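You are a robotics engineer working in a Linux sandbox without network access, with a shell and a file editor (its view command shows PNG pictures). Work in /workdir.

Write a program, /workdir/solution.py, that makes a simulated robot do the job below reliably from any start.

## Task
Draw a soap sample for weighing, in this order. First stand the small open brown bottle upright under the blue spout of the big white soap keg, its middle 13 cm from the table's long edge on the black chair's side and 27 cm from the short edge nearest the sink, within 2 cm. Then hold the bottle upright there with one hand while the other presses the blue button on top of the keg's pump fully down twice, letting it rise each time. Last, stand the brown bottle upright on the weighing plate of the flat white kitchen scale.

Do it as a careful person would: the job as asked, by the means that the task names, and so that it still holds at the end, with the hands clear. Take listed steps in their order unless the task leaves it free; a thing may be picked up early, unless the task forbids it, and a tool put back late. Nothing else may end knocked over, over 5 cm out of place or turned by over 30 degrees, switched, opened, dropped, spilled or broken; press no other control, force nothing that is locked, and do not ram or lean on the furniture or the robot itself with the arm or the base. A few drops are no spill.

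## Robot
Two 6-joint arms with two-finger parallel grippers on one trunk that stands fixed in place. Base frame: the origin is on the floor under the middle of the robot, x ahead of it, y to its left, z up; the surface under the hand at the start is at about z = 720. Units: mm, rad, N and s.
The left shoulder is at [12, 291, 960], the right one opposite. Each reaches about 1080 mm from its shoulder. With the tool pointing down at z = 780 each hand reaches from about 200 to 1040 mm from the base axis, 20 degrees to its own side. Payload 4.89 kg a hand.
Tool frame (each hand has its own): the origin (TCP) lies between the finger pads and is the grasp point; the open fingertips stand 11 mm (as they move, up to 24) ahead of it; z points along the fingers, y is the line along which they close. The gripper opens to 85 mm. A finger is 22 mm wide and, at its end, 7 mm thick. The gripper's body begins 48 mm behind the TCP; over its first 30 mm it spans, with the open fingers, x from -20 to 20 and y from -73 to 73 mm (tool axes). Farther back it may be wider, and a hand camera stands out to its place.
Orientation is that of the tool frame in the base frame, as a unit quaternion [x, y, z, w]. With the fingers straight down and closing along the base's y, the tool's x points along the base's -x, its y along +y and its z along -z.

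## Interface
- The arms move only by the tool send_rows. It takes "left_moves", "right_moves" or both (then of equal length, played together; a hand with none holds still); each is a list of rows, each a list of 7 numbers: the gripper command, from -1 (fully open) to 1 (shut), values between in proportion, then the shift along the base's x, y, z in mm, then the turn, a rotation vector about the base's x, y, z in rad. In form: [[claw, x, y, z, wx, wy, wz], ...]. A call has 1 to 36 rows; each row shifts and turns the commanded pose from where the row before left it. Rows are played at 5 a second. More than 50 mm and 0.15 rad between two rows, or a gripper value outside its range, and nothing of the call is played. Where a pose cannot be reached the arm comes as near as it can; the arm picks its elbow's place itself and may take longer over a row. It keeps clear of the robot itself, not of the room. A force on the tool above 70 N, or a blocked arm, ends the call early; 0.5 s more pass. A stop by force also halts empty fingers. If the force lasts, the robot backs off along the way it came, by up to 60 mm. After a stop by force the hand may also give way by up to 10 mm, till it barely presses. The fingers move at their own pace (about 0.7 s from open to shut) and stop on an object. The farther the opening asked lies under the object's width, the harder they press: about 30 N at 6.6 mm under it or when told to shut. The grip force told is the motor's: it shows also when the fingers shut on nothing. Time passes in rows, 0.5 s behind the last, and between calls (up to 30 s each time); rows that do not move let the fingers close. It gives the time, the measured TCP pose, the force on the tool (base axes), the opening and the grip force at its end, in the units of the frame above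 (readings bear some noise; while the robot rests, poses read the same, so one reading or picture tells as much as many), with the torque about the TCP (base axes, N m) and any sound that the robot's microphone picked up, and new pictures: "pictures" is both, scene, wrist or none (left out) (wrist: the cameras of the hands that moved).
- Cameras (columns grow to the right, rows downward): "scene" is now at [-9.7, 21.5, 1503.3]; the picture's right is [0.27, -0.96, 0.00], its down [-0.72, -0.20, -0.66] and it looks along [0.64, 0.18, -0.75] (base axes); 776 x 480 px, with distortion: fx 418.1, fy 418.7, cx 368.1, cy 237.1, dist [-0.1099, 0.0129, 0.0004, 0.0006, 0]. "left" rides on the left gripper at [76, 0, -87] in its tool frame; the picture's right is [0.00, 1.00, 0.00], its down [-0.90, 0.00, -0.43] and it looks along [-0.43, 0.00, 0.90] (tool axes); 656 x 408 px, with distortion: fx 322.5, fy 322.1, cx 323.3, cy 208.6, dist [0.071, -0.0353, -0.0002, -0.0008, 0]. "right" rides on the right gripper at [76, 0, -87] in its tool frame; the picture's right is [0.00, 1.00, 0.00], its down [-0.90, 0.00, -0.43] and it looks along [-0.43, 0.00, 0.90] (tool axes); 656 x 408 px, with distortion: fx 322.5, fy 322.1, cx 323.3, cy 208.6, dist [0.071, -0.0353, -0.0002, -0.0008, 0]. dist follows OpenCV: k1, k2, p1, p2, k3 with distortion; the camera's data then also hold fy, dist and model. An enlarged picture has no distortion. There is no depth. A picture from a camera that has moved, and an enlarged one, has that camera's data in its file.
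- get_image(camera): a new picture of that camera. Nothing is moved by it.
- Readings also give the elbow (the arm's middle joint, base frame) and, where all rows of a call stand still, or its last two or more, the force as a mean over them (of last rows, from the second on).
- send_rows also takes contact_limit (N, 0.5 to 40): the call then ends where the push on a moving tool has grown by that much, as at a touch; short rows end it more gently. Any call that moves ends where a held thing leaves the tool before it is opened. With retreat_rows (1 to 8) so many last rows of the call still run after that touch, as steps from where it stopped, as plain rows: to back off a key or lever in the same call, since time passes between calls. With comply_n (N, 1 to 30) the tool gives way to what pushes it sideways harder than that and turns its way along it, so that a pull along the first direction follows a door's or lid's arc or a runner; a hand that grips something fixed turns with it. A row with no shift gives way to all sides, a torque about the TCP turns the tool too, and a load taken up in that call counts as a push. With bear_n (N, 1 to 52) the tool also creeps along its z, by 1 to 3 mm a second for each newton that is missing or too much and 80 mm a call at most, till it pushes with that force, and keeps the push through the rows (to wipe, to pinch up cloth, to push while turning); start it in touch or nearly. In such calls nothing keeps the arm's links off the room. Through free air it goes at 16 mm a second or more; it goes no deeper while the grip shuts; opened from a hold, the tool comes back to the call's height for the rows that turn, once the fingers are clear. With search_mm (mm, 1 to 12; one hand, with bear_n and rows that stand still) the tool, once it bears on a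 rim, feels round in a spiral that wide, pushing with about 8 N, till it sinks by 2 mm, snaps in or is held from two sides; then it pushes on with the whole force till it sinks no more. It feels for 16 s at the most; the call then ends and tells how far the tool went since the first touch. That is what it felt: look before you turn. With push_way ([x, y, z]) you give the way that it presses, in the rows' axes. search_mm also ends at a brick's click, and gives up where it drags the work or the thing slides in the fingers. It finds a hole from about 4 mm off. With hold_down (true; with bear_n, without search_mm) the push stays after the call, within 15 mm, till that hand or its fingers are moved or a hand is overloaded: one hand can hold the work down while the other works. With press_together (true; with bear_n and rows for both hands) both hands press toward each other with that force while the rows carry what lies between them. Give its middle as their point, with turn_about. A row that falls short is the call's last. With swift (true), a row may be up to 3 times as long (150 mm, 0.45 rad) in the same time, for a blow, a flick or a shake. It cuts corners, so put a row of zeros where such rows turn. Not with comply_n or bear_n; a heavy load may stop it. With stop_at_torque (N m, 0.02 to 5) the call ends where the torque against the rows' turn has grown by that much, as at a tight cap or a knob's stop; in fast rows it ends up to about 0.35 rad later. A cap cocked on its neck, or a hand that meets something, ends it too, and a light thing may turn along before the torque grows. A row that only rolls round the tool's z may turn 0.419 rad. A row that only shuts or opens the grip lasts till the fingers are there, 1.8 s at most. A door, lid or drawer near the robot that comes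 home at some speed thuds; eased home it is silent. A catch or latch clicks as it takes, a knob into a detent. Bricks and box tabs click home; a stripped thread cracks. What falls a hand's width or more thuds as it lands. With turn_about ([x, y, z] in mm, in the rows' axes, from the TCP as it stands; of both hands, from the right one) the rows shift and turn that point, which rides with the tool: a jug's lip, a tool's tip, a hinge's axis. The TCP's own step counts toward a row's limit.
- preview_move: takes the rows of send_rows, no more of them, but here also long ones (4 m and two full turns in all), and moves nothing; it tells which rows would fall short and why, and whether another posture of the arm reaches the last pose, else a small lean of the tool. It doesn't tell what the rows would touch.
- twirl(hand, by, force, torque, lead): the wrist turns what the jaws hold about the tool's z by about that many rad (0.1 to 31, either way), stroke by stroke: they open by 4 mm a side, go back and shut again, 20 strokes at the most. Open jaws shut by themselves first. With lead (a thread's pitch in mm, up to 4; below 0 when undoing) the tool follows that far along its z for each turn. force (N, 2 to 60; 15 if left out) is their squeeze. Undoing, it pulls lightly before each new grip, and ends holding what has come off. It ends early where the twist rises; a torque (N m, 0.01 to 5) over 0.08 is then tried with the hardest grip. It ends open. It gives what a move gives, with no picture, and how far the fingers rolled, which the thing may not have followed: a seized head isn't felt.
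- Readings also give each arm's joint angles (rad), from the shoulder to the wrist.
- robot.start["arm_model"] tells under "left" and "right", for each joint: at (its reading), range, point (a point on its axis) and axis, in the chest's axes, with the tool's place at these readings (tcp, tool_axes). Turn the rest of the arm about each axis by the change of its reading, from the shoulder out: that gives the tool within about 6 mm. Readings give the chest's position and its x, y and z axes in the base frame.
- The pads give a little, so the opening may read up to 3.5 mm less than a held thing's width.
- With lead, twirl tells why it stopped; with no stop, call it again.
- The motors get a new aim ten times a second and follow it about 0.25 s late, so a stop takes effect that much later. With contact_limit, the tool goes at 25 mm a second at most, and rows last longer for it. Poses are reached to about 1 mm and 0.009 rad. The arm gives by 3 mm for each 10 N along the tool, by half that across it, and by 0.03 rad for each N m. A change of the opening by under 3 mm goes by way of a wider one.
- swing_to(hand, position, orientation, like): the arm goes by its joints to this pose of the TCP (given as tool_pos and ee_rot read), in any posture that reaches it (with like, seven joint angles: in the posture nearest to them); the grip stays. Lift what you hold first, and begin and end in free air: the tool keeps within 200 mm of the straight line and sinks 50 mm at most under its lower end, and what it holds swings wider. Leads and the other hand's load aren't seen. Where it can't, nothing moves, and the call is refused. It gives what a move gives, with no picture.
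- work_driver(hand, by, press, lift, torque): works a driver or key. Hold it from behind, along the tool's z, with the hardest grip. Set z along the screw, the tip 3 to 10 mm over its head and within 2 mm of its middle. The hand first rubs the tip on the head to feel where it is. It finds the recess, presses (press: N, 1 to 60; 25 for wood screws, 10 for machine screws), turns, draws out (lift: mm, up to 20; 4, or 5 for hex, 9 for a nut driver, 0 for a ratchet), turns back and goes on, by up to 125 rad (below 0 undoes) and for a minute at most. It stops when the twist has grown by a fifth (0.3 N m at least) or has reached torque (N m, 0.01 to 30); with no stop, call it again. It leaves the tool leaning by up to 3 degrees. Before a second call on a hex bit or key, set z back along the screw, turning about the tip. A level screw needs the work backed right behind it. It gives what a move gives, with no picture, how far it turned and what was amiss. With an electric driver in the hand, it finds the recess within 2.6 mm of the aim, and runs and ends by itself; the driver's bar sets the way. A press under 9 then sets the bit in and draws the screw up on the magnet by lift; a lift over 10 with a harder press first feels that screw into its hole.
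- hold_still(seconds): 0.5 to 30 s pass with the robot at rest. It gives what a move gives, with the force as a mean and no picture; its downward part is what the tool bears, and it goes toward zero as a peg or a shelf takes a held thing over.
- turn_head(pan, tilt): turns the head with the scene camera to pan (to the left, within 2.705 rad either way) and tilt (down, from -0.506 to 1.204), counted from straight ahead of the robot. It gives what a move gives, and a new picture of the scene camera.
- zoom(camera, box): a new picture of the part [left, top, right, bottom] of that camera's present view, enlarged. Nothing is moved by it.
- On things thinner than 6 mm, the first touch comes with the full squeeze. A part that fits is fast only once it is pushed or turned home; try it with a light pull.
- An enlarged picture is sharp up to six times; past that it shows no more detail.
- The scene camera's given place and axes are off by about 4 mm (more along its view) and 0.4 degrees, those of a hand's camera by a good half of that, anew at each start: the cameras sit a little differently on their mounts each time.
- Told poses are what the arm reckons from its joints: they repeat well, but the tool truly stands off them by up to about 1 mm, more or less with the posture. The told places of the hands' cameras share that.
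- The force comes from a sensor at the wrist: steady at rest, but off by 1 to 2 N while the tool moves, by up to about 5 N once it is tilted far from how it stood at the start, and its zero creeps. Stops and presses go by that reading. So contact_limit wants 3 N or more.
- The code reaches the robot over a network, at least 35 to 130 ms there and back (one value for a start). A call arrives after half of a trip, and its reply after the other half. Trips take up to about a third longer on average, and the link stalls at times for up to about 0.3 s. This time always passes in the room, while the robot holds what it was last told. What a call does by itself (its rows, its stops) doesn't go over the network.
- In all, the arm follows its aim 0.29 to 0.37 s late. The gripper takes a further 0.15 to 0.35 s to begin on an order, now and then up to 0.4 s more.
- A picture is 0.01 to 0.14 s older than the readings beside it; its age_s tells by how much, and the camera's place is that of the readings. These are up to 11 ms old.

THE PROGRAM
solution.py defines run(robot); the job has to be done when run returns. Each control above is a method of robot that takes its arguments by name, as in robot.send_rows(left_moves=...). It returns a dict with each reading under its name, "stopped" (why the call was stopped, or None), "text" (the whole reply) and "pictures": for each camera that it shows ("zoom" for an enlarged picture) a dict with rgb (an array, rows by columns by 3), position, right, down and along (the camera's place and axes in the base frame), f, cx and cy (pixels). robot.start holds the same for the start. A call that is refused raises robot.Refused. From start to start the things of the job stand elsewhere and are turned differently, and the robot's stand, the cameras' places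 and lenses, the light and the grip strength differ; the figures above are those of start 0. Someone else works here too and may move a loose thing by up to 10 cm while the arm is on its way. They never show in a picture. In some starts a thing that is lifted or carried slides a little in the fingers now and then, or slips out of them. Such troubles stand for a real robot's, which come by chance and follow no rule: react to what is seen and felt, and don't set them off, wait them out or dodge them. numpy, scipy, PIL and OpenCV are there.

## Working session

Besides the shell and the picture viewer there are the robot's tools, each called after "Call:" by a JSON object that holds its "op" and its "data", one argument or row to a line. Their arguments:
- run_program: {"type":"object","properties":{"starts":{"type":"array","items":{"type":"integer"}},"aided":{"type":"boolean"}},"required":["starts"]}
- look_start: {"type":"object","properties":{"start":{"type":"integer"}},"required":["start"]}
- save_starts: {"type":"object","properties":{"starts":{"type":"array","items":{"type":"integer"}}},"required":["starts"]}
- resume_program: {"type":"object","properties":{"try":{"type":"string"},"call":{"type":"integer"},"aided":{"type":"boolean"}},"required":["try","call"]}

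Start 0 reads:
t: 0.0
left_tool_pos: [349.4, 168.6, 1291.1]
left_ee_rot: [0.0, 1.0, 0.0, 0.0]
left_ft_force: [0.0, 0.0, 0.0]
left_wrist_torque: [0.0, 0.0, 0.0]
left_gripper_width: 85.1
left_grip_force: 0.0
left_joint angles: [0.358, -0.234, 0.0, 1.386, 1.15, 1.571, 0.358]
left_elbow: [-34.9, 447.9, 1373.0]
right_tool_pos: [431.3, -197.0, 1266.2]
right_ee_rot: [0.0, 1.0, 0.0, 0.0]
right_ft_force: [0.0, 0.0, 0.0]
right_wrist_torque: [0.0, 0.0, 0.0]
right_gripper_width: 85.1
right_grip_force: 0.1
right_joint angles: [0.227, -0.14, 0.0, 1.379, 1.241, 1.571, 0.227]
right_elbow: [1.1, -426.0, 1381.0]
chest position: [-0.2, -0.0, 959.8]
chest axes: [[1.0, -0.0004, 0.0], [0.0004, 1.0, 0.0], [0.0, 0.0, 1.0]]
head pan, tilt: [0.274, 0.845]
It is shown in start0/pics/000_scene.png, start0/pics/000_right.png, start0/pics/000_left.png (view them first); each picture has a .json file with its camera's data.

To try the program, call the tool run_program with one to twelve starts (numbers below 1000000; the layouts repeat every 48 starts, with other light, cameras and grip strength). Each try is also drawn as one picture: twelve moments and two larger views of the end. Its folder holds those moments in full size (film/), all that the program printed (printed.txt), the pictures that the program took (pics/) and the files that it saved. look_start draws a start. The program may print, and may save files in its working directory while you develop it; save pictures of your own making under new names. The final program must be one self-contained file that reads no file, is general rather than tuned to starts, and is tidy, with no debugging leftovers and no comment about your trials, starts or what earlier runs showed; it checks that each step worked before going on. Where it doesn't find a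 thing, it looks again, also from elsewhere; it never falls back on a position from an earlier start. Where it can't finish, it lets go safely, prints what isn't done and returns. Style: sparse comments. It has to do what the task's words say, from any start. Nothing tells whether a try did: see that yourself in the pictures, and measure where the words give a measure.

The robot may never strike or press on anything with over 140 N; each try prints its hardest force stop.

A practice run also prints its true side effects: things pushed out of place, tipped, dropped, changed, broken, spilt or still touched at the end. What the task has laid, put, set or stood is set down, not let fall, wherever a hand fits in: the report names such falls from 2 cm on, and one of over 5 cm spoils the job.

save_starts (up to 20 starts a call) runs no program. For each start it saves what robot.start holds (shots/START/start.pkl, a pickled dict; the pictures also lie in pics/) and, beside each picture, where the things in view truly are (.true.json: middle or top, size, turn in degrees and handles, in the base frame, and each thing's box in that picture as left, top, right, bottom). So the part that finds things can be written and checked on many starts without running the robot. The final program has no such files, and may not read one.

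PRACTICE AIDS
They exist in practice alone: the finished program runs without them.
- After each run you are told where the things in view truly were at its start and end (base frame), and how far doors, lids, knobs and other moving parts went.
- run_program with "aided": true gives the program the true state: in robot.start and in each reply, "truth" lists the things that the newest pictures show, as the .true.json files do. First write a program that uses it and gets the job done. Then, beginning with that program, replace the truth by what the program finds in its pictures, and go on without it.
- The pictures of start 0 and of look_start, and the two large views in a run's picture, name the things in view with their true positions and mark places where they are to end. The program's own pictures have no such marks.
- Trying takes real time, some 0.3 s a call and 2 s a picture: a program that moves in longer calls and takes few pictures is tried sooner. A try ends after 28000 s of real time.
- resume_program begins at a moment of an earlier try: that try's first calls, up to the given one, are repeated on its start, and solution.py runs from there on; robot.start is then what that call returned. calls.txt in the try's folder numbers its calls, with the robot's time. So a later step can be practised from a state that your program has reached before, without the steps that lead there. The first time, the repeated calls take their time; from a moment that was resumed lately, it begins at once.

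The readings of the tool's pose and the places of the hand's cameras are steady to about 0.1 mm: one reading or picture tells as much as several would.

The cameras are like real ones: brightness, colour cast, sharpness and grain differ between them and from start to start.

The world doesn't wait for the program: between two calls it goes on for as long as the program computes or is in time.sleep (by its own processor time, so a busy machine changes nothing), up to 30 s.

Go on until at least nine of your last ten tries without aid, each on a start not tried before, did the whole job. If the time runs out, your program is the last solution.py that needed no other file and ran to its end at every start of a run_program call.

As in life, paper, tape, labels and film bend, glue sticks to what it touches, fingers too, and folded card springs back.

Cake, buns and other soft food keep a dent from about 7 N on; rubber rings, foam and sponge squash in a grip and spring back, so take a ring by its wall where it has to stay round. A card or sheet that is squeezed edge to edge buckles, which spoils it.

```bash
cd /workdir; ls -laR . | head -50; cat start0/pics/*.json; nproc; free -g; python3 -V
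```

```text
.:
total 16
drwxr-xr-x  4 agent agent 4096 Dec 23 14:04 .
drwxr-xr-x 22 root  root  4096 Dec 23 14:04 ..
drwxr-xr-x  2 agent agent 4096 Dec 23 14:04 pics
drwxr-xr-x  3 agent agent 4096 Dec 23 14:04 start0

./pics:
total 8
drwxr-xr-x 2 agent agent 4096 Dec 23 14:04 .
drwxr-xr-x 4 agent agent 4096 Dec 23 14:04 ..

./start0:
total 12
drwxr-xr-x 3 agent agent 4096 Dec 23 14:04 .
drwxr-xr-x 4 agent agent 4096 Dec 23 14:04 ..
drwxr-xr-x 2 agent agent 4096 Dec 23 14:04 pics

./start0/pics:
total 1236
drwxr-xr-x 2 agent agent   4096 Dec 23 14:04 .
drwxr-xr-x 3 agent agent   4096 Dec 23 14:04 ..
-rw-r--r-- 1 agent agent    273 Jan  1  1970 000_left.json
-rw-r--r-- 1 agent agent 387603 Jan  1  1970 000_left.png
-rw-r--r-- 1 agent agent    273 Jan  1  1970 000_right.json
-rw-r--r-- 1 agent agent 387033 Jan  1  1970 000_right.png
-rw-r--r-- 1 agent agent    271 Jan  1  1970 000_scene.json
-rw-r--r-- 1 agent agent 463202 Jan  1  1970 000_scene.png
{"position": [274.1, 169.2, 1377.8], "right": [0.0013, 1.0, -0.0003], "down": [0.9024, -0.001, 0.4308], "along": [0.4308, -0.0009, -0.9024], "f": 322.5, "cx": 323.3, "cy": 208.6, "fy": 322.1, "dist": [0.071, -0.0353, -0.0002, -0.0008, 0], "model": "radial", "age_s": 0.027}{"position": [354.7, -197.1, 1353.7], "right": [0.0015, 1.0, -0.0005], "down": [0.902, -0.0012, 0.4318], "along": [0.4318, -0.0011, -0.902], "f": 322.5, "cx": 323.3, "cy": 208.6, "fy": 322.1, "dist": [0.071, -0.0353, -0.0002, -0.0008, 0], "model": "radial", "age_s": 0.021}{"position": [-9.7, 21.5, 1503.3], "right": [0.2704, -0.9628, 0.0], "down": [-0.7205, -0.2023, -0.6633], "along": [0.6386, 0.1793, -0.7484], "f": 418.1, "cx": 368.1, "cy": 237.1, "fy": 418.7, "dist": [-0.1099, 0.0129, 0.0004, 0.0006, 0], "model": "radial", "age_s": 0.05}2
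               total        used        free      shared  buff/cache   available
Mem:               3           0           3           0           0           3
Swap:              0           0           0
Python 3.13.15
```

View /workdir/start0/pics/000_scene.png

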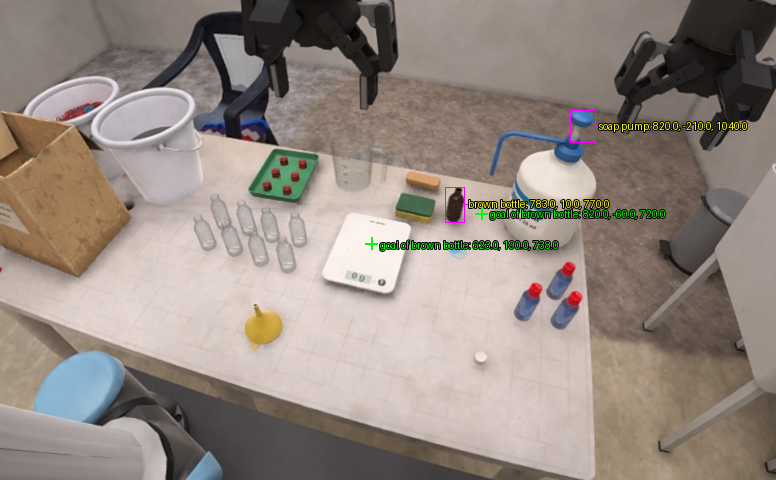

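View /workdir/start0/pics/000_left.png

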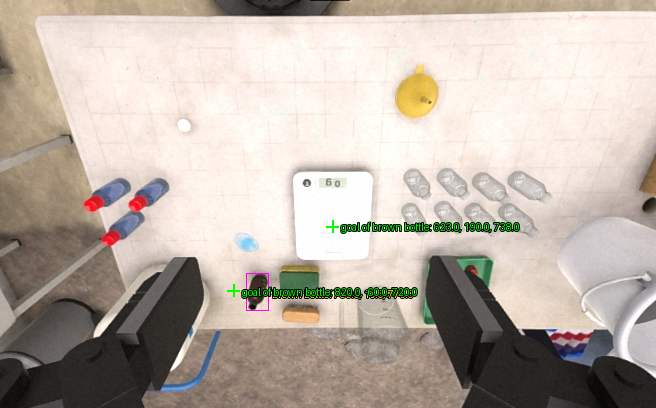

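View /workdir/start0/pics/000_right.png

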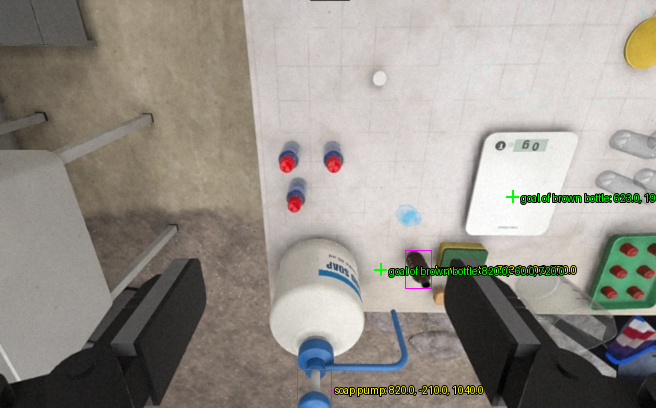

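Call:
{"op": "save_starts", "data": {
  "starts": [0,1,2,3,4,5,6,7,8,9,10,11,12,13,14,15,16,17,18,19]
}}

```text
shots/0: start.pkl, pics/000_scene.true.json, pics/000_right.true.json, pics/000_left.true.json
shots/1: start.pkl, pics/000_scene.true.json, pics/000_right.true.json, pics/000_left.true.json
shots/2: start.pkl, pics/000_scene.true.json, pics/000_right.true.json, pics/000_left.true.json
shots/3: start.pkl, pics/000_scene.true.json, pics/000_right.true.json, pics/000_left.true.json
shots/4: start.pkl, pics/000_scene.true.json, pics/000_right.true.json, pics/000_left.true.json
shots/5: start.pkl, pics/000_scene.true.json, pics/000_right.true.json, pics/000_left.true.json
shots/6: start.pkl, pics/000_scene.true.json, pics/000_right.true.json, pics/000_left.true.json
shots/7: start.pkl, pics/000_scene.true.json, pics/000_right.true.json, pics/000_left.true.json
shots/8: start.pkl, pics/000_scene.true.json, pics/000_right.true.json, pics/000_left.true.json
shots/9: start.pkl, pics/000_scene.true.json, pics/000_right.true.json, pics/000_left.true.json
shots/10: start.pkl, pics/000_scene.true.json, pics/000_right.true.json, pics/000_left.true.json
shots/11: start.pkl, pics/000_scene.true.json, pics/000_right.true.json, pics/000_left.true.json
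shots/12: start.pkl, pics/000_scene.true.json, pics/000_right.true.json, pics/000_left.true.json
shots/13: start.pkl, pics/000_scene.true.json, pics/000_right.true.json, pics/000_left.true.json
shots/14: start.pkl, pics/000_scene.true.json, pics/000_right.true.json, pics/000_left.true.json
shots/15: start.pkl, pics/000_scene.true.json, pics/000_right.true.json, pics/000_left.true.json
shots/16: start.pkl, pics/000_scene.true.json, pics/000_right.true.json, pics/000_left.true.json
shots/17: start.pkl, pics/000_scene.true.json, pics/000_right.true.json, pics/000_left.true.json
shots/18: start.pkl, pics/000_scene.true.json, pics/000_right.true.json, pics/000_left.true.json
shots/19: start.pkl, pics/000_scene.true.json, pics/000_right.true.json, pics/000_left.true.json
```

```bash
cd /workdir; ls shots/0 shots/0/pics; cat shots/0/pics/*.true.json; echo; python3 -c "
import pickle
d=pickle.load(open('shots/0/start.pkl','rb'))
for k,v in d.items():
    if k=='pictures':
        for c,p in v.items(): print(c,{a:(b if a!='rgb' else b.shape) for a,b in p.items()})
    else: print(k,repr(v))
"; pip list 2>/dev/null
```

```text
shots/0:
pics
start.pkl

shots/0/pics:
000_left.json
000_left.png
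000_left.true.json
000_right.json
000_right.png
000_right.true.json
000_scene.json
000_scene.png
000_scene.true.json
{"time_s": 0.0, "things": [{"name": "brown bottle", "centre": [783.0, 10.0, 770.0], "size": [40.0, 40.0, 100.0], "yaw": 105.0, "tilt": 0, "foot_top_z": [720.0, 820.0], "box": [246, 273, 268, 310]}, {"name": "filling spot", "top": [820.0, -60.0, 720.0], "size": [60.0, 60.0], "yaw": 180.0}, {"name": "soap pump", "centre": [820.0, -210.0, 1040.0], "handles": [[820.0, -210.0, 1055.0]], "moves": "slides", "axis": [0.0, 0.0, -1.0], "now": -0.0, "shut_open": [0.0, 40.0]}, {"name": "kitchen scale pan", "top": [623.0, 190.0, 738.0], "size": [146.0, 140.0], "yaw": -90.0}]}{"time_s": 0.0, "things": [{"name": "brown bottle", "centre": [783.0, 10.0, 770.0], "size": [40.0, 40.0, 100.0], "yaw": 105.0, "tilt": 0, "foot_top_z": [720.0, 820.0], "box": [405, 250, 431, 288]}, {"name": "filling spot", "top": [820.0, -60.0, 720.0], "size": [60.0, 60.0], "yaw": 180.0}, {"name": "soap pump", "centre": [820.0, -210.0, 1040.0], "handles": [[820.0, -210.0, 1055.0]], "moves": "slides", "axis": [0.0, 0.0, -1.0], "now": -0.0, "shut_open": [0.0, 40.0], "box": [297, 369, 331, 417]}, {"name": "kitchen scale pan", "top": [623.0, 190.0, 738.0], "size": [146.0, 140.0], "yaw": -90.0}]}{"time_s": 0.0, "things": [{"name": "brown bottle", "centre": [783.0, 10.0, 770.0], "size": [40.0, 40.0, 100.0], "yaw": 105.0, "tilt": 0, "foot_top_z": [720.0, 820.0], "box": [445, 187, 464, 222]}, {"name": "filling spot", "top": [820.0, -60.0, 720.0], "size": [60.0, 60.0], "yaw": 180.0}, {"name": "soap pump", "centre": [820.0, -210.0, 1040.0], "handles": [[820.0, -210.0, 1055.0]], "moves": "slides", "axis": [0.0, 0.0, -1.0], "now": -0.0, "shut_open": [0.0, 40.0], "box": [570, 110, 595, 142]}, {"name": "kitchen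 scale pan", "top": [623.0, 190.0, 738.0], "size": [146.0, 140.0], "yaw": -90.0}]}
stopped None
text 't: 0.0\nleft_tool_pos: [349.4, 168.6, 1291.1]\nleft_ee_rot: [0.0, 1.0, 0.0, 0.0]\nleft_ft_force: [0.0, 0.0, 0.0]\nleft_wrist_torque: [0.0, 0.0, 0.0]\nleft_gripper_width: 85.1\nleft_grip_force: 0.0\nleft_joint angles: [0.358, -0.234, 0.0, 1.386, 1.15, 1.571, 0.358]\nleft_elbow: [-34.9, 447.9, 1373.0]\nright_tool_pos: [431.3, -197.0, 1266.2]\nright_ee_rot: [0.0, 1.0, 0.0, 0.0]\nright_ft_force: [0.0, 0.0, 0.0]\nright_wrist_torque: [0.0, 0.0, 0.0]\nright_gripper_width: 85.1\nright_grip_force: 0.1\nright_joint angles: [0.227, -0.14, 0.0, 1.379, 1.241, 1.571, 0.227]\nright_elbow: [1.1, -426.0, 1381.0]\nchest position: [-0.2, -0.0, 959.8]\nchest axes: [[1.0, -0.0004, 0.0], [0.0004, 1.0, 0.0], [0.0, 0.0, 1.0]]\nhead pan, tilt: [0.274, 0.845]'
t 0.0
left_tool_pos [349.4, 168.6, 1291.1]
left_ee_rot [0.0, 1.0, 0.0, 0.0]
left_ft_force [0.0, 0.0, 0.0]
left_wrist_torque [0.0, 0.0, 0.0]
left_gripper_width 85.1
left_grip_force 0.0
left_joint angles [0.358, -0.234, 0.0, 1.386, 1.15, 1.571, 0.358]
left_elbow [-34.9, 447.9, 1373.0]
right_tool_pos [431.3, -197.0, 1266.2]
right_ee_rot [0.0, 1.0, 0.0, 0.0]
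right_ft_force [0.0, 0.0, 0.0]
right_wrist_torque [0.0, 0.0, 0.0]
right_gripper_width 85.1
right_grip_force 0.1
right_joint angles [0.227, -0.14, 0.0, 1.379, 1.241, 1.571, 0.227]
right_elbow [1.1, -426.0, 1381.0]
chest position [-0.2, -0.0, 959.8]
chest axes [[1.0, -0.0004, 0.0], [0.0004, 1.0, 0.0], [0.0, 0.0, 1.0]]
head pan, tilt [0.274, 0.845]
scene {'position': array([  -9.7,   21.5, 1503.3]), 'right': array([ 0.2704, -0.9628,  0.    ]), 'down': array([-0.7205, -0.2023, -0.6633]), 'along': array([ 0.6386,  0.1793, -0.7484]), 'f': 418.1, 'cx': 368.1, 'cy': 237.1, 'fy': 418.7, 'dist': array([-0.1099,  0.0129,  0.0004,  0.0006,  0.    ]), 'model': 'radial', 'age_s': 0.05, 'rgb': (480, 776, 3)}
right {'position': array([ 354.7, -197.1, 1353.7]), 'right': array([ 1.5e-03,  1.0e+00, -5.0e-04]), 'down': array([ 0.902 , -0.0012,  0.4318]), 'along': array([ 0.4318, -0.0011, -0.902 ]), 'f': 322.5, 'cx': 323.3, 'cy': 208.6, 'fy': 322.1, 'dist': array([ 0.071 , -0.0353, -0.0002, -0.0008,  0.    ]), 'model': 'radial', 'age_s': 0.021, 'rgb': (408, 656, 3)}
left {'position': array([ 274.1,  169.2, 1377.8]), 'right': array([ 1.3e-03,  1.0e+00, -3.0e-04]), 'down': array([ 0.9024, -0.001 ,  0.4308]), 'along': array([ 4.308e-01, -9.000e-04, -9.024e-01]), 'f': 322.5, 'cx': 323.3, 'cy': 208.6, 'fy': 322.1, 'dist': array([ 0.071 , -0.0353, -0.0002, -0.0008,  0.    ]), 'model': 'radial', 'age_s': 0.027, 'rgb': (408, 656, 3)}
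arm_model {'left': {'at': [0.35779, -0.23457, 0.0, 1.38562, 1.15087, 1.5708, 0.35779], 'range': [[-2.96706, 2.96706], [-1.65806, 1.95477], [0.0, 0.0], [0.03491, 2.86234], [-1.15192, 4.76475], [-2.96706, 2.96706], [-3.05433, 3.05433]], 'point': [[60.0, 420.0, 0.0], [11.7, 290.7, 0.0], [11.7, 290.7, 0.0], [-35.0, 448.0, 413.4], [300.3, 322.7, 573.1], [255.9, 203.7, 573.1], [349.5, 168.7, 473.1]], 'axis': [[0.0, 0.0, -1.0], [0.3502, 0.9367, 0.0], [0.0, 0.0, 0.0], [0.3502, 0.9367, 0.0], [-0.3502, -0.9367, 0.0], [0.9367, -0.3502, -0.0002], [0.0001, -0.0001, 1.0]], 'slides': [False, False, False, False, False, False, False], 'tcp': [349.5, 168.7, 331.0], 'tool_axes': [[-1.0, 0.0, 0.0001], [0.0, 1.0, 0.0001], [-0.0001, 0.0001, -1.0]]}, 'right': {'at': [0.22707, -0.13893, 0.0, 1.37916, 1.24093, 1.5708, 0.22742], 'range': [[-2.96706, 2.96706], [-1.65806, 1.95477], [0.0, 0.0], [0.03491, 2.86234], [-1.15192, 4.76475], [-2.96706, 2.96706], [-3.05433, 3.05433]], 'point': [[60.0, -420.0, 0.0], [28.9, -285.5, 0.0], [28.9, -285.5, 0.0], [1.1, -426.4, 420.9], [362.4, -343.0, 548.1], [333.8, -219.2, 548.1], [431.3, -196.7, 448.2]], 'axis': [[0.0, 0.0, 1.0], [-0.2251, 0.9743, 0.0], [0.0, 0.0, 0.0], [-0.2251, 0.9743, 0.0], [0.2251, -0.9743, 0.0], [-0.9743, -0.2251, -0.0007], [0.0007, 0.0001, -1.0]], 'slides': [False, False, False, False, False, False, False], 'tcp': [431.4, -196.7, 306.2], 'tool_axes': [[-1.0, 0.0003, -0.0007], [0.0003, 1.0, 0.0001], [0.0007, 0.0001, -1.0]]}}
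```

```bash
cd /workdir; for i in $(seq 0 19); do echo $i; cat shots/$i/pics/000_scene.true.json; echo; done
```

```text
0
{"time_s": 0.0, "things": [{"name": "brown bottle", "centre": [783.0, 10.0, 770.0], "size": [40.0, 40.0, 100.0], "yaw": 105.0, "tilt": 0, "foot_top_z": [720.0, 820.0], "box": [445, 187, 464, 222]}, {"name": "filling spot", "top": [820.0, -60.0, 720.0], "size": [60.0, 60.0], "yaw": 180.0}, {"name": "soap pump", "centre": [820.0, -210.0, 1040.0], "handles": [[820.0, -210.0, 1055.0]], "moves": "slides", "axis": [0.0, 0.0, -1.0], "now": -0.0, "shut_open": [0.0, 40.0], "box": [570, 110, 595, 142]}, {"name": "kitchen scale pan", "top": [623.0, 190.0, 738.0], "size": [146.0, 140.0], "yaw": -90.0}]}
1
{"time_s": 0.0, "things": [{"name": "brown bottle", "centre": [655.0, -45.0, 770.0], "size": [40.0, 40.0, 100.0], "yaw": 147.0, "tilt": 0, "foot_top_z": [720.0, 820.0], "box": [452, 242, 472, 275]}, {"name": "filling spot", "top": [870.0, -10.0, 720.0], "size": [60.0, 60.0], "yaw": 180.0}, {"name": "soap pump", "centre": [870.0, -160.0, 1040.0], "handles": [[870.0, -160.0, 1055.0]], "moves": "slides", "axis": [0.0, 0.0, -1.0], "now": -0.0, "shut_open": [0.0, 40.0], "box": [528, 120, 550, 148]}, {"name": "kitchen scale pan", "top": [673.0, 240.0, 738.0], "size": [146.0, 140.0], "yaw": -90.0}]}
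2
{"time_s": 0.0, "things": [{"name": "brown bottle", "centre": [736.0, -99.0, 770.0], "size": [40.0, 40.0, 100.0], "yaw": 87.0, "tilt": 0, "foot_top_z": [720.0, 820.0], "box": [453, 264, 473, 301]}, {"name": "filling spot", "top": [920.0, -10.0, 720.0], "size": [60.0, 60.0], "yaw": -180.0}, {"name": "soap pump", "centre": [920.0, -160.0, 1040.0], "handles": [[920.0, -160.0, 1055.0]], "moves": "slides", "axis": [0.0, 0.0, -1.0], "now": -0.0, "shut_open": [0.0, 40.0], "box": [498, 136, 520, 166]}, {"name": "kitchen scale pan", "top": [723.0, 240.0, 738.0], "size": [146.0, 140.0], "yaw": -90.0}]}
3
{"time_s": 0.0, "things": [{"name": "brown bottle", "centre": [671.0, -96.0, 770.0], "size": [40.0, 40.0, 100.0], "yaw": -161.0, "tilt": 0, "foot_top_z": [720.0, 820.0], "box": [384, 281, 399, 314]}, {"name": "filling spot", "top": [820.0, -10.0, 720.0], "size": [60.0, 60.0], "yaw": -180.0}, {"name": "soap pump", "centre": [820.0, -160.0, 1040.0], "handles": [[820.0, -160.0, 1055.0]], "moves": "slides", "axis": [0.0, 0.0, -1.0], "now": -0.0, "shut_open": [0.0, 40.0], "box": [406, 170, 426, 197]}, {"name": "kitchen scale pan", "top": [623.0, 240.0, 738.0], "size": [146.0, 140.0], "yaw": -90.0}]}
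4
{"time_s": 0.0, "things": [{"name": "brown bottle", "centre": [667.0, 11.0, 770.0], "size": [40.0, 40.0, 100.0], "yaw": 76.0, "tilt": 0, "foot_top_z": [720.0, 820.0], "box": [327, 257, 343, 290]}, {"name": "filling spot", "top": [870.0, -60.0, 720.0], "size": [60.0, 60.0], "yaw": -180.0}, {"name": "soap pump", "centre": [870.0, -210.0, 1040.0], "handles": [[870.0, -210.0, 1055.0]], "moves": "slides", "axis": [0.0, 0.0, -1.0], "now": -0.0, "shut_open": [0.0, 40.0], "box": [404, 127, 423, 153]}, {"name": "kitchen scale pan", "top": [673.0, 190.0, 738.0], "size": [146.0, 140.0], "yaw": -90.0}]}
5
{"time_s": 0.0, "things": [{"name": "brown bottle", "centre": [568.0, 8.0, 770.0], "size": [40.0, 40.0, 100.0], "yaw": -75.0, "tilt": 0, "foot_top_z": [720.0, 820.0], "box": [383, 312, 403, 351]}, {"name": "filling spot", "top": [870.0, -10.0, 720.0], "size": [60.0, 60.0], "yaw": 180.0}, {"name": "soap pump", "centre": [870.0, -160.0, 1040.0], "handles": [[870.0, -160.0, 1055.0]], "moves": "slides", "axis": [0.0, 0.0, -1.0], "now": -0.0, "shut_open": [0.0, 40.0], "box": [469, 141, 491, 171]}, {"name": "kitchen scale pan", "top": [673.0, 240.0, 738.0], "size": [146.0, 140.0], "yaw": -90.0}]}
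6
{"time_s": 0.0, "things": [{"name": "brown bottle", "centre": [496.0, 86.0, 770.0], "size": [40.0, 40.0, 100.0], "yaw": 16.0, "tilt": 0, "foot_top_z": [720.0, 820.0], "box": [313, 350, 333, 387]}, {"name": "filling spot", "top": [870.0, -60.0, 720.0], "size": [60.0, 60.0], "yaw": 180.0}, {"name": "soap pump", "centre": [870.0, -210.0, 1040.0], "handles": [[870.0, -210.0, 1055.0]], "moves": "slides", "axis": [0.0, 0.0, -1.0], "now": -0.0, "shut_open": [0.0, 40.0], "box": [434, 163, 453, 190]}, {"name": "kitchen scale pan", "top": [673.0, 190.0, 738.0], "size": [146.0, 140.0], "yaw": -90.0}]}
7
{"time_s": 0.0, "things": [{"name": "brown bottle", "centre": [777.0, -28.0, 770.0], "size": [40.0, 40.0, 100.0], "yaw": -170.0, "tilt": 0, "foot_top_z": [720.0, 820.0], "box": [392, 294, 409, 330]}, {"name": "filling spot", "top": [920.0, -10.0, 720.0], "size": [60.0, 60.0], "yaw": 180.0}, {"name": "soap pump", "centre": [920.0, -160.0, 1040.0], "handles": [[920.0, -160.0, 1055.0]], "moves": "slides", "axis": [0.0, 0.0, -1.0], "now": -0.0, "shut_open": [0.0, 40.0], "box": [451, 183, 468, 211]}, {"name": "kitchen scale pan", "top": [723.0, 240.0, 738.0], "size": [146.0, 140.0], "yaw": -90.0}]}
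8
{"time_s": 0.0, "things": [{"name": "brown bottle", "centre": [596.0, 124.0, 770.0], "size": [40.0, 40.0, 100.0], "yaw": -3.0, "tilt": 0, "foot_top_z": [720.0, 820.0], "box": [349, 276, 366, 312]}, {"name": "filling spot", "top": [820.0, 40.0, 720.0], "size": [60.0, 60.0], "yaw": 180.0}, {"name": "soap pump", "centre": [820.0, -110.0, 1040.0], "handles": [[820.0, -110.0, 1055.0]], "moves": "slides", "axis": [0.0, 0.0, -1.0], "now": -0.0, "shut_open": [0.0, 40.0], "box": [464, 140, 485, 171]}, {"name": "kitchen scale pan", "top": [623.0, 290.0, 738.0], "size": [146.0, 140.0], "yaw": -90.0}]}
9
{"time_s": 0.0, "things": [{"name": "brown bottle", "centre": [822.0, -11.0, 770.0], "size": [40.0, 40.0, 100.0], "yaw": 88.0, "tilt": 0, "foot_top_z": [720.0, 820.0], "box": [368, 251, 383, 286]}, {"name": "filling spot", "top": [920.0, -60.0, 720.0], "size": [60.0, 60.0], "yaw": -180.0}, {"name": "soap pump", "centre": [920.0, -210.0, 1040.0], "handles": [[920.0, -210.0, 1055.0]], "moves": "slides", "axis": [0.0, 0.0, -1.0], "now": -0.0, "shut_open": [0.0, 40.0], "box": [446, 154, 457, 181]}, {"name": "kitchen scale pan", "top": [723.0, 190.0, 738.0], "size": [146.0, 140.0], "yaw": -90.0}]}
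10
{"time_s": 0.0, "things": [{"name": "brown bottle", "centre": [439.0, -90.0, 770.0], "size": [40.0, 40.0, 100.0], "yaw": -103.0, "tilt": 0, "foot_top_z": [720.0, 820.0], "box": [488, 259, 515, 293]}, {"name": "filling spot", "top": [820.0, 40.0, 720.0], "size": [60.0, 60.0], "yaw": 180.0}, {"name": "soap pump", "centre": [820.0, -110.0, 1040.0], "handles": [[820.0, -110.0, 1055.0]], "moves": "slides", "axis": [0.0, 0.0, -1.0], "now": -0.0, "shut_open": [0.0, 40.0], "box": [566, 59, 594, 92]}, {"name": "kitchen scale pan", "top": [623.0, 290.0, 738.0], "size": [146.0, 140.0], "yaw": -90.0}, {"name": "bottle cap", "centre": [530.0, -160.0, 817.0], "size": [26.0, 26.0, 20.0], "yaw": 180.0, "tilt": 0, "foot_top_z": [807.0, 827.0], "box": [542, 233, 557, 247]}, {"name": "bottle cap", "centre": [605.0, -150.0, 817.0], "size": [26.0, 26.0, 20.0], "yaw": 180.0, "tilt": 0, "foot_top_z": [807.0, 827.0], "box": [542, 206, 557, 220]}, {"name": "bottle cap", "centre": [530.0, -80.0, 817.0], "size": [26.0, 26.0, 20.0], "yaw": 180.0, "tilt": 0, "foot_top_z": [807.0, 827.0], "box": [506, 222, 520, 236]}]}
11
{"time_s": 0.0, "things": [{"name": "brown bottle", "centre": [578.0, 77.0, 770.0], "size": [40.0, 40.0, 100.0], "yaw": 125.0, "tilt": 0, "foot_top_z": [720.0, 820.0], "box": [389, 293, 411, 335]}, {"name": "filling spot", "top": [820.0, 40.0, 720.0], "size": [60.0, 60.0], "yaw": -180.0}, {"name": "soap pump", "centre": [820.0, -110.0, 1040.0], "handles": [[820.0, -110.0, 1055.0]], "moves": "slides", "axis": [0.0, 0.0, -1.0], "now": -0.0, "shut_open": [0.0, 40.0], "box": [506, 134, 532, 168]}, {"name": "kitchen scale pan", "top": [623.0, 290.0, 738.0], "size": [146.0, 140.0], "yaw": -90.0}]}
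12
{"time_s": 0.0, "things": [{"name": "brown bottle", "centre": [495.0, -30.0, 770.0], "size": [40.0, 40.0, 100.0], "yaw": -27.0, "tilt": 0, "foot_top_z": [720.0, 820.0], "box": [336, 365, 357, 406]}, {"name": "filling spot", "top": [820.0, -10.0, 720.0], "size": [60.0, 60.0], "yaw": 180.0}, {"name": "soap pump", "centre": [820.0, -160.0, 1040.0], "handles": [[820.0, -160.0, 1055.0]], "moves": "slides", "axis": [0.0, 0.0, -1.0], "now": -0.0, "shut_open": [0.0, 40.0], "box": [386, 183, 393, 196]}, {"name": "kitchen scale pan", "top": [623.0, 240.0, 738.0], "size": [146.0, 140.0], "yaw": -90.0}]}
13
{"time_s": 0.0, "things": [{"name": "brown bottle", "centre": [554.0, 93.0, 770.0], "size": [40.0, 40.0, 100.0], "yaw": 0.0, "tilt": 0, "foot_top_z": [720.0, 820.0], "box": [384, 298, 403, 335]}, {"name": "filling spot", "top": [870.0, -10.0, 720.0], "size": [60.0, 60.0], "yaw": -180.0}, {"name": "soap pump", "centre": [870.0, -160.0, 1040.0], "handles": [[870.0, -160.0, 1055.0]], "moves": "slides", "axis": [0.0, 0.0, -1.0], "now": -0.0, "shut_open": [0.0, 40.0], "box": [521, 145, 544, 175]}, {"name": "kitchen scale pan", "top": [673.0, 240.0, 738.0], "size": [146.0, 140.0], "yaw": -90.0}]}
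14
{"time_s": 0.0, "things": [{"name": "brown bottle", "centre": [737.0, -98.0, 770.0], "size": [40.0, 40.0, 100.0], "yaw": -170.0, "tilt": 0, "foot_top_z": [720.0, 820.0], "box": [436, 326, 453, 359]}, {"name": "filling spot", "top": [870.0, -10.0, 720.0], "size": [60.0, 60.0], "yaw": 180.0}, {"name": "soap pump", "centre": [870.0, -160.0, 1040.0], "handles": [[870.0, -160.0, 1055.0]], "moves": "slides", "axis": [0.0, 0.0, -1.0], "now": -0.0, "shut_open": [0.0, 40.0], "box": [469, 224, 488, 250]}, {"name": "kitchen scale pan", "top": [673.0, 240.0, 738.0], "size": [146.0, 140.0], "yaw": -90.0}]}
15
{"time_s": 0.0, "things": [{"name": "brown bottle", "centre": [650.0, 55.0, 770.0], "size": [40.0, 40.0, 100.0], "yaw": -93.0, "tilt": 0, "foot_top_z": [720.0, 820.0], "box": [417, 287, 436, 324]}, {"name": "filling spot", "top": [920.0, 40.0, 720.0], "size": [60.0, 60.0], "yaw": -180.0}, {"name": "soap pump", "centre": [920.0, -110.0, 1040.0], "handles": [[920.0, -110.0, 1055.0]], "moves": "slides", "axis": [0.0, 0.0, -1.0], "now": -0.0, "shut_open": [0.0, 40.0], "box": [515, 151, 536, 180]}, {"name": "kitchen scale pan", "top": [723.0, 290.0, 738.0], "size": [146.0, 140.0], "yaw": -90.0}]}
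16
{"time_s": 0.0, "things": [{"name": "brown bottle", "centre": [480.0, 108.0, 770.0], "size": [40.0, 40.0, 100.0], "yaw": -144.0, "tilt": 0, "foot_top_z": [720.0, 820.0], "box": [348, 279, 366, 313]}, {"name": "filling spot", "top": [870.0, -10.0, 720.0], "size": [60.0, 60.0], "yaw": 180.0}, {"name": "soap pump", "centre": [870.0, -160.0, 1040.0], "handles": [[870.0, -160.0, 1055.0]], "moves": "slides", "axis": [0.0, 0.0, -1.0], "now": -0.0, "shut_open": [0.0, 40.0], "box": [480, 101, 490, 129]}, {"name": "kitchen scale pan", "top": [673.0, 240.0, 738.0], "size": [146.0, 140.0], "yaw": -90.0}]}
17
{"time_s": 0.0, "things": [{"name": "brown bottle", "centre": [472.0, 80.0, 770.0], "size": [40.0, 40.0, 100.0], "yaw": -39.0, "tilt": 0, "foot_top_z": [720.0, 820.0], "box": [265, 276, 288, 309]}, {"name": "filling spot", "top": [870.0, -10.0, 720.0], "size": [60.0, 60.0], "yaw": 180.0}, {"name": "soap pump", "centre": [870.0, -160.0, 1040.0], "handles": [[870.0, -160.0, 1055.0]], "moves": "slides", "axis": [0.0, 0.0, -1.0], "now": -0.0, "shut_open": [0.0, 40.0], "box": [332, 81, 341, 100]}, {"name": "kitchen scale pan", "top": [673.0, 240.0, 738.0], "size": [146.0, 140.0], "yaw": -90.0}]}
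18
{"time_s": 0.0, "things": [{"name": "brown bottle", "centre": [617.0, 51.0, 770.0], "size": [40.0, 40.0, 100.0], "yaw": 9.0, "tilt": 0, "foot_top_z": [720.0, 820.0], "box": [316, 306, 334, 340]}, {"name": "filling spot", "top": [870.0, 40.0, 720.0], "size": [60.0, 60.0], "yaw": -180.0}, {"name": "soap pump", "centre": [870.0, -110.0, 1040.0], "handles": [[870.0, -110.0, 1055.0]], "moves": "slides", "axis": [0.0, 0.0, -1.0], "now": -0.0, "shut_open": [0.0, 40.0], "box": [376, 164, 390, 188]}, {"name": "kitchen scale pan", "top": [673.0, 290.0, 738.0], "size": [146.0, 140.0], "yaw": -90.0}]}
19
{"time_s": 0.0, "things": [{"name": "brown bottle", "centre": [517.0, 37.0, 770.0], "size": [40.0, 40.0, 100.0], "yaw": -56.0, "tilt": 0, "foot_top_z": [720.0, 820.0], "box": [345, 258, 364, 293]}, {"name": "filling spot", "top": [920.0, -10.0, 720.0], "size": [60.0, 60.0], "yaw": 180.0}, {"name": "soap pump", "centre": [920.0, -160.0, 1040.0], "handles": [[920.0, -160.0, 1055.0]], "moves": "slides", "axis": [0.0, 0.0, -1.0], "now": -0.0, "shut_open": [0.0, 40.0], "box": [427, 72, 438, 83]}, {"name": "kitchen scale pan", "top": [723.0, 240.0, 738.0], "size": [146.0, 140.0], "yaw": -90.0}]}
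```

```bash
cd /workdir; mkdir -p dev; cat > dev/montage.py <<'E'
import sys
from PIL import Image, ImageDraw
def montage(paths,out,cols=3,scale=1.0):
    ims=[Image.open(p).convert('RGB') if isinstance(p,str) else Image.fromarray(p) for p in paths]
    w=int(max(i.width for i in ims)*scale);h=int(max(i.height for i in ims)*scale)
    rows=(len(ims)+cols-1)//cols
    M=Image.new('RGB',(w*cols,h*rows))
    for k,i in enumerate(ims):
        i=i.resize((int(i.width*scale),int(i.height*scale)),Image.LANCZOS)
        if isinstance(paths[k],str): ImageDraw.Draw(i).text((2,2),paths[k][-40:],fill=(255,255,0))
        M.paste(i,((k%cols)*w,(k//cols)*h))
    M.save(out)
if __name__=='__main__':
    montage(sys.argv[4:],sys.argv[1],int(sys.argv[2]),float(sys.argv[3]))
E
python3 dev/montage.py dev/m1.png 3 0.8 shots/{1,2,3,4,5,6,7,8,9}/pics/000_scene.png;python3 dev/montage.py dev/m2.png 3 0.8 shots/{10,11,12,13,14,15,16,17,19}/pics/000_scene.png
```

```text
(no output)
```

View /workdir/dev/m1.png

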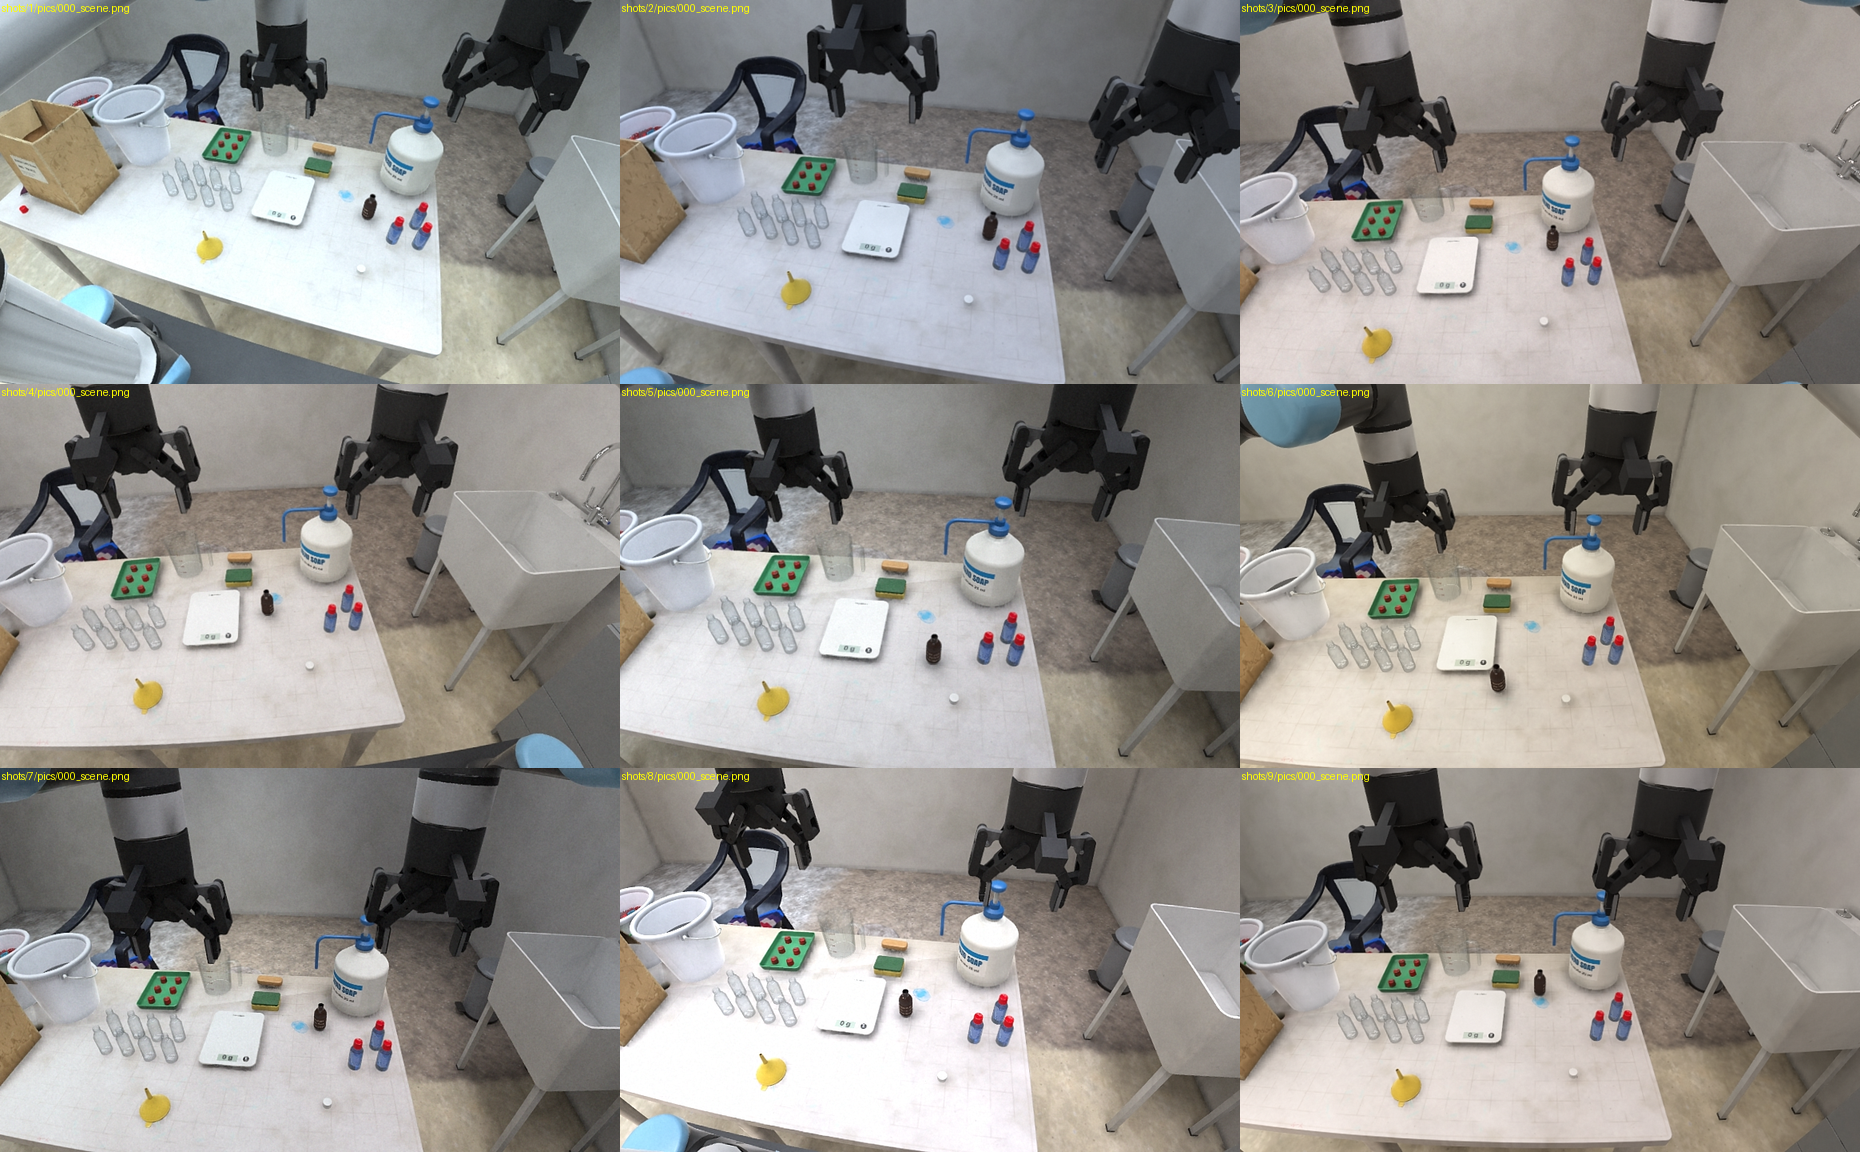

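View /workdir/dev/m2.png

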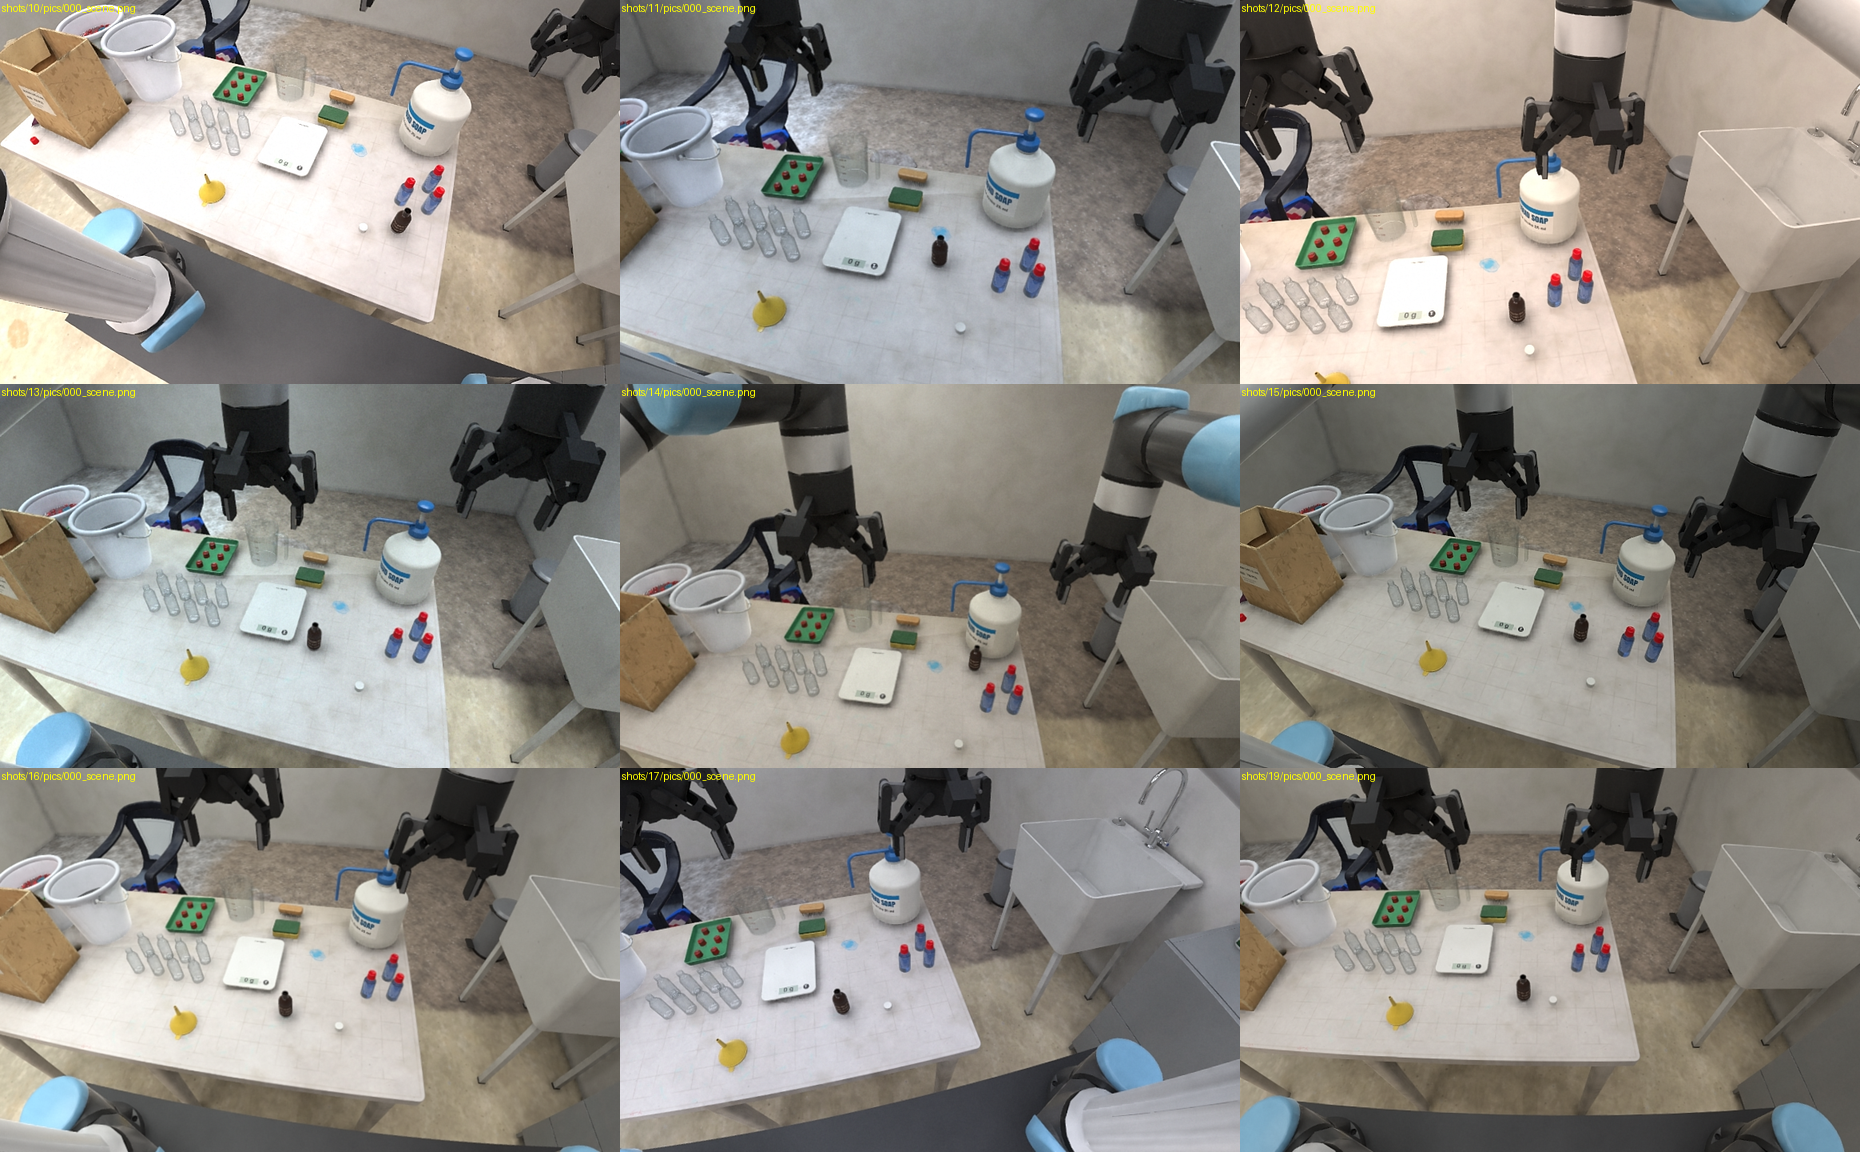

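```bash
cd /workdir; cat > solution.py <<'E'
import numpy as np, pickle
from scipy.spatial.transform import Rotation as Rot
def run(robot):
    st=dict(robot.start); log=[]
    def go(hand,p,R=None,g=-1,pics=None):
        p0=np.array(st[hand+'_tool_pos']);R0=Rot.from_quat(st[hand+'_ee_rot'])
        w=np.zeros(3) if R is None else (R*R0.inv()).as_rotvec()
        d=np.array(p)-p0
        n=int(max(1,np.ceil(np.linalg.norm(d)/40),np.ceil(np.linalg.norm(w)/.12)))
        kw={hand+'_moves':[[g,*map(float,d/n),*map(float,w/n)]]*n}
        if pics: kw['pictures']=pics
        r=robot.send_rows(**kw); st.update(r); print(r['text']); print([k for k in r])
        log.append(r); return r
    print(robot.start.get('truth'))
    go('right',[450,-400,1250])
    go('left',[450,350,1250])
    r=robot.turn_head(pan=0.0,tilt=0.8); log.append(r); print(r['text'])
    for box in ([330,100,560,290],[230,170,430,330],[330,230,560,400],[100,150,330,330]):
        r=robot.zoom(camera='scene',box=box); log.append(r); print(r['text'], {k:(v if k!='rgb' else v.shape) for k,v in r['pictures']['zoom'].items()})
    go('left',[560,190,1000],pics='wrist')
    go('left',[620,60,960],pics='wrist')
    R=Rot.from_rotvec([0,-0.5,0])*Rot.from_quat([0,1,0,0])
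    go('left',[620,0,960],R,pics='wrist')
    R=Rot.from_rotvec([0,0,-0.8])*R
    go('left',[700,120,940],R,pics='both')
    go('right',[700,-210,1200],pics='wrist')
    go('right',[820,-210,1130],pics='both',g=1)
    pickle.dump(log,open('explore.pkl','wb'))
E
```

```text
(no output)
```

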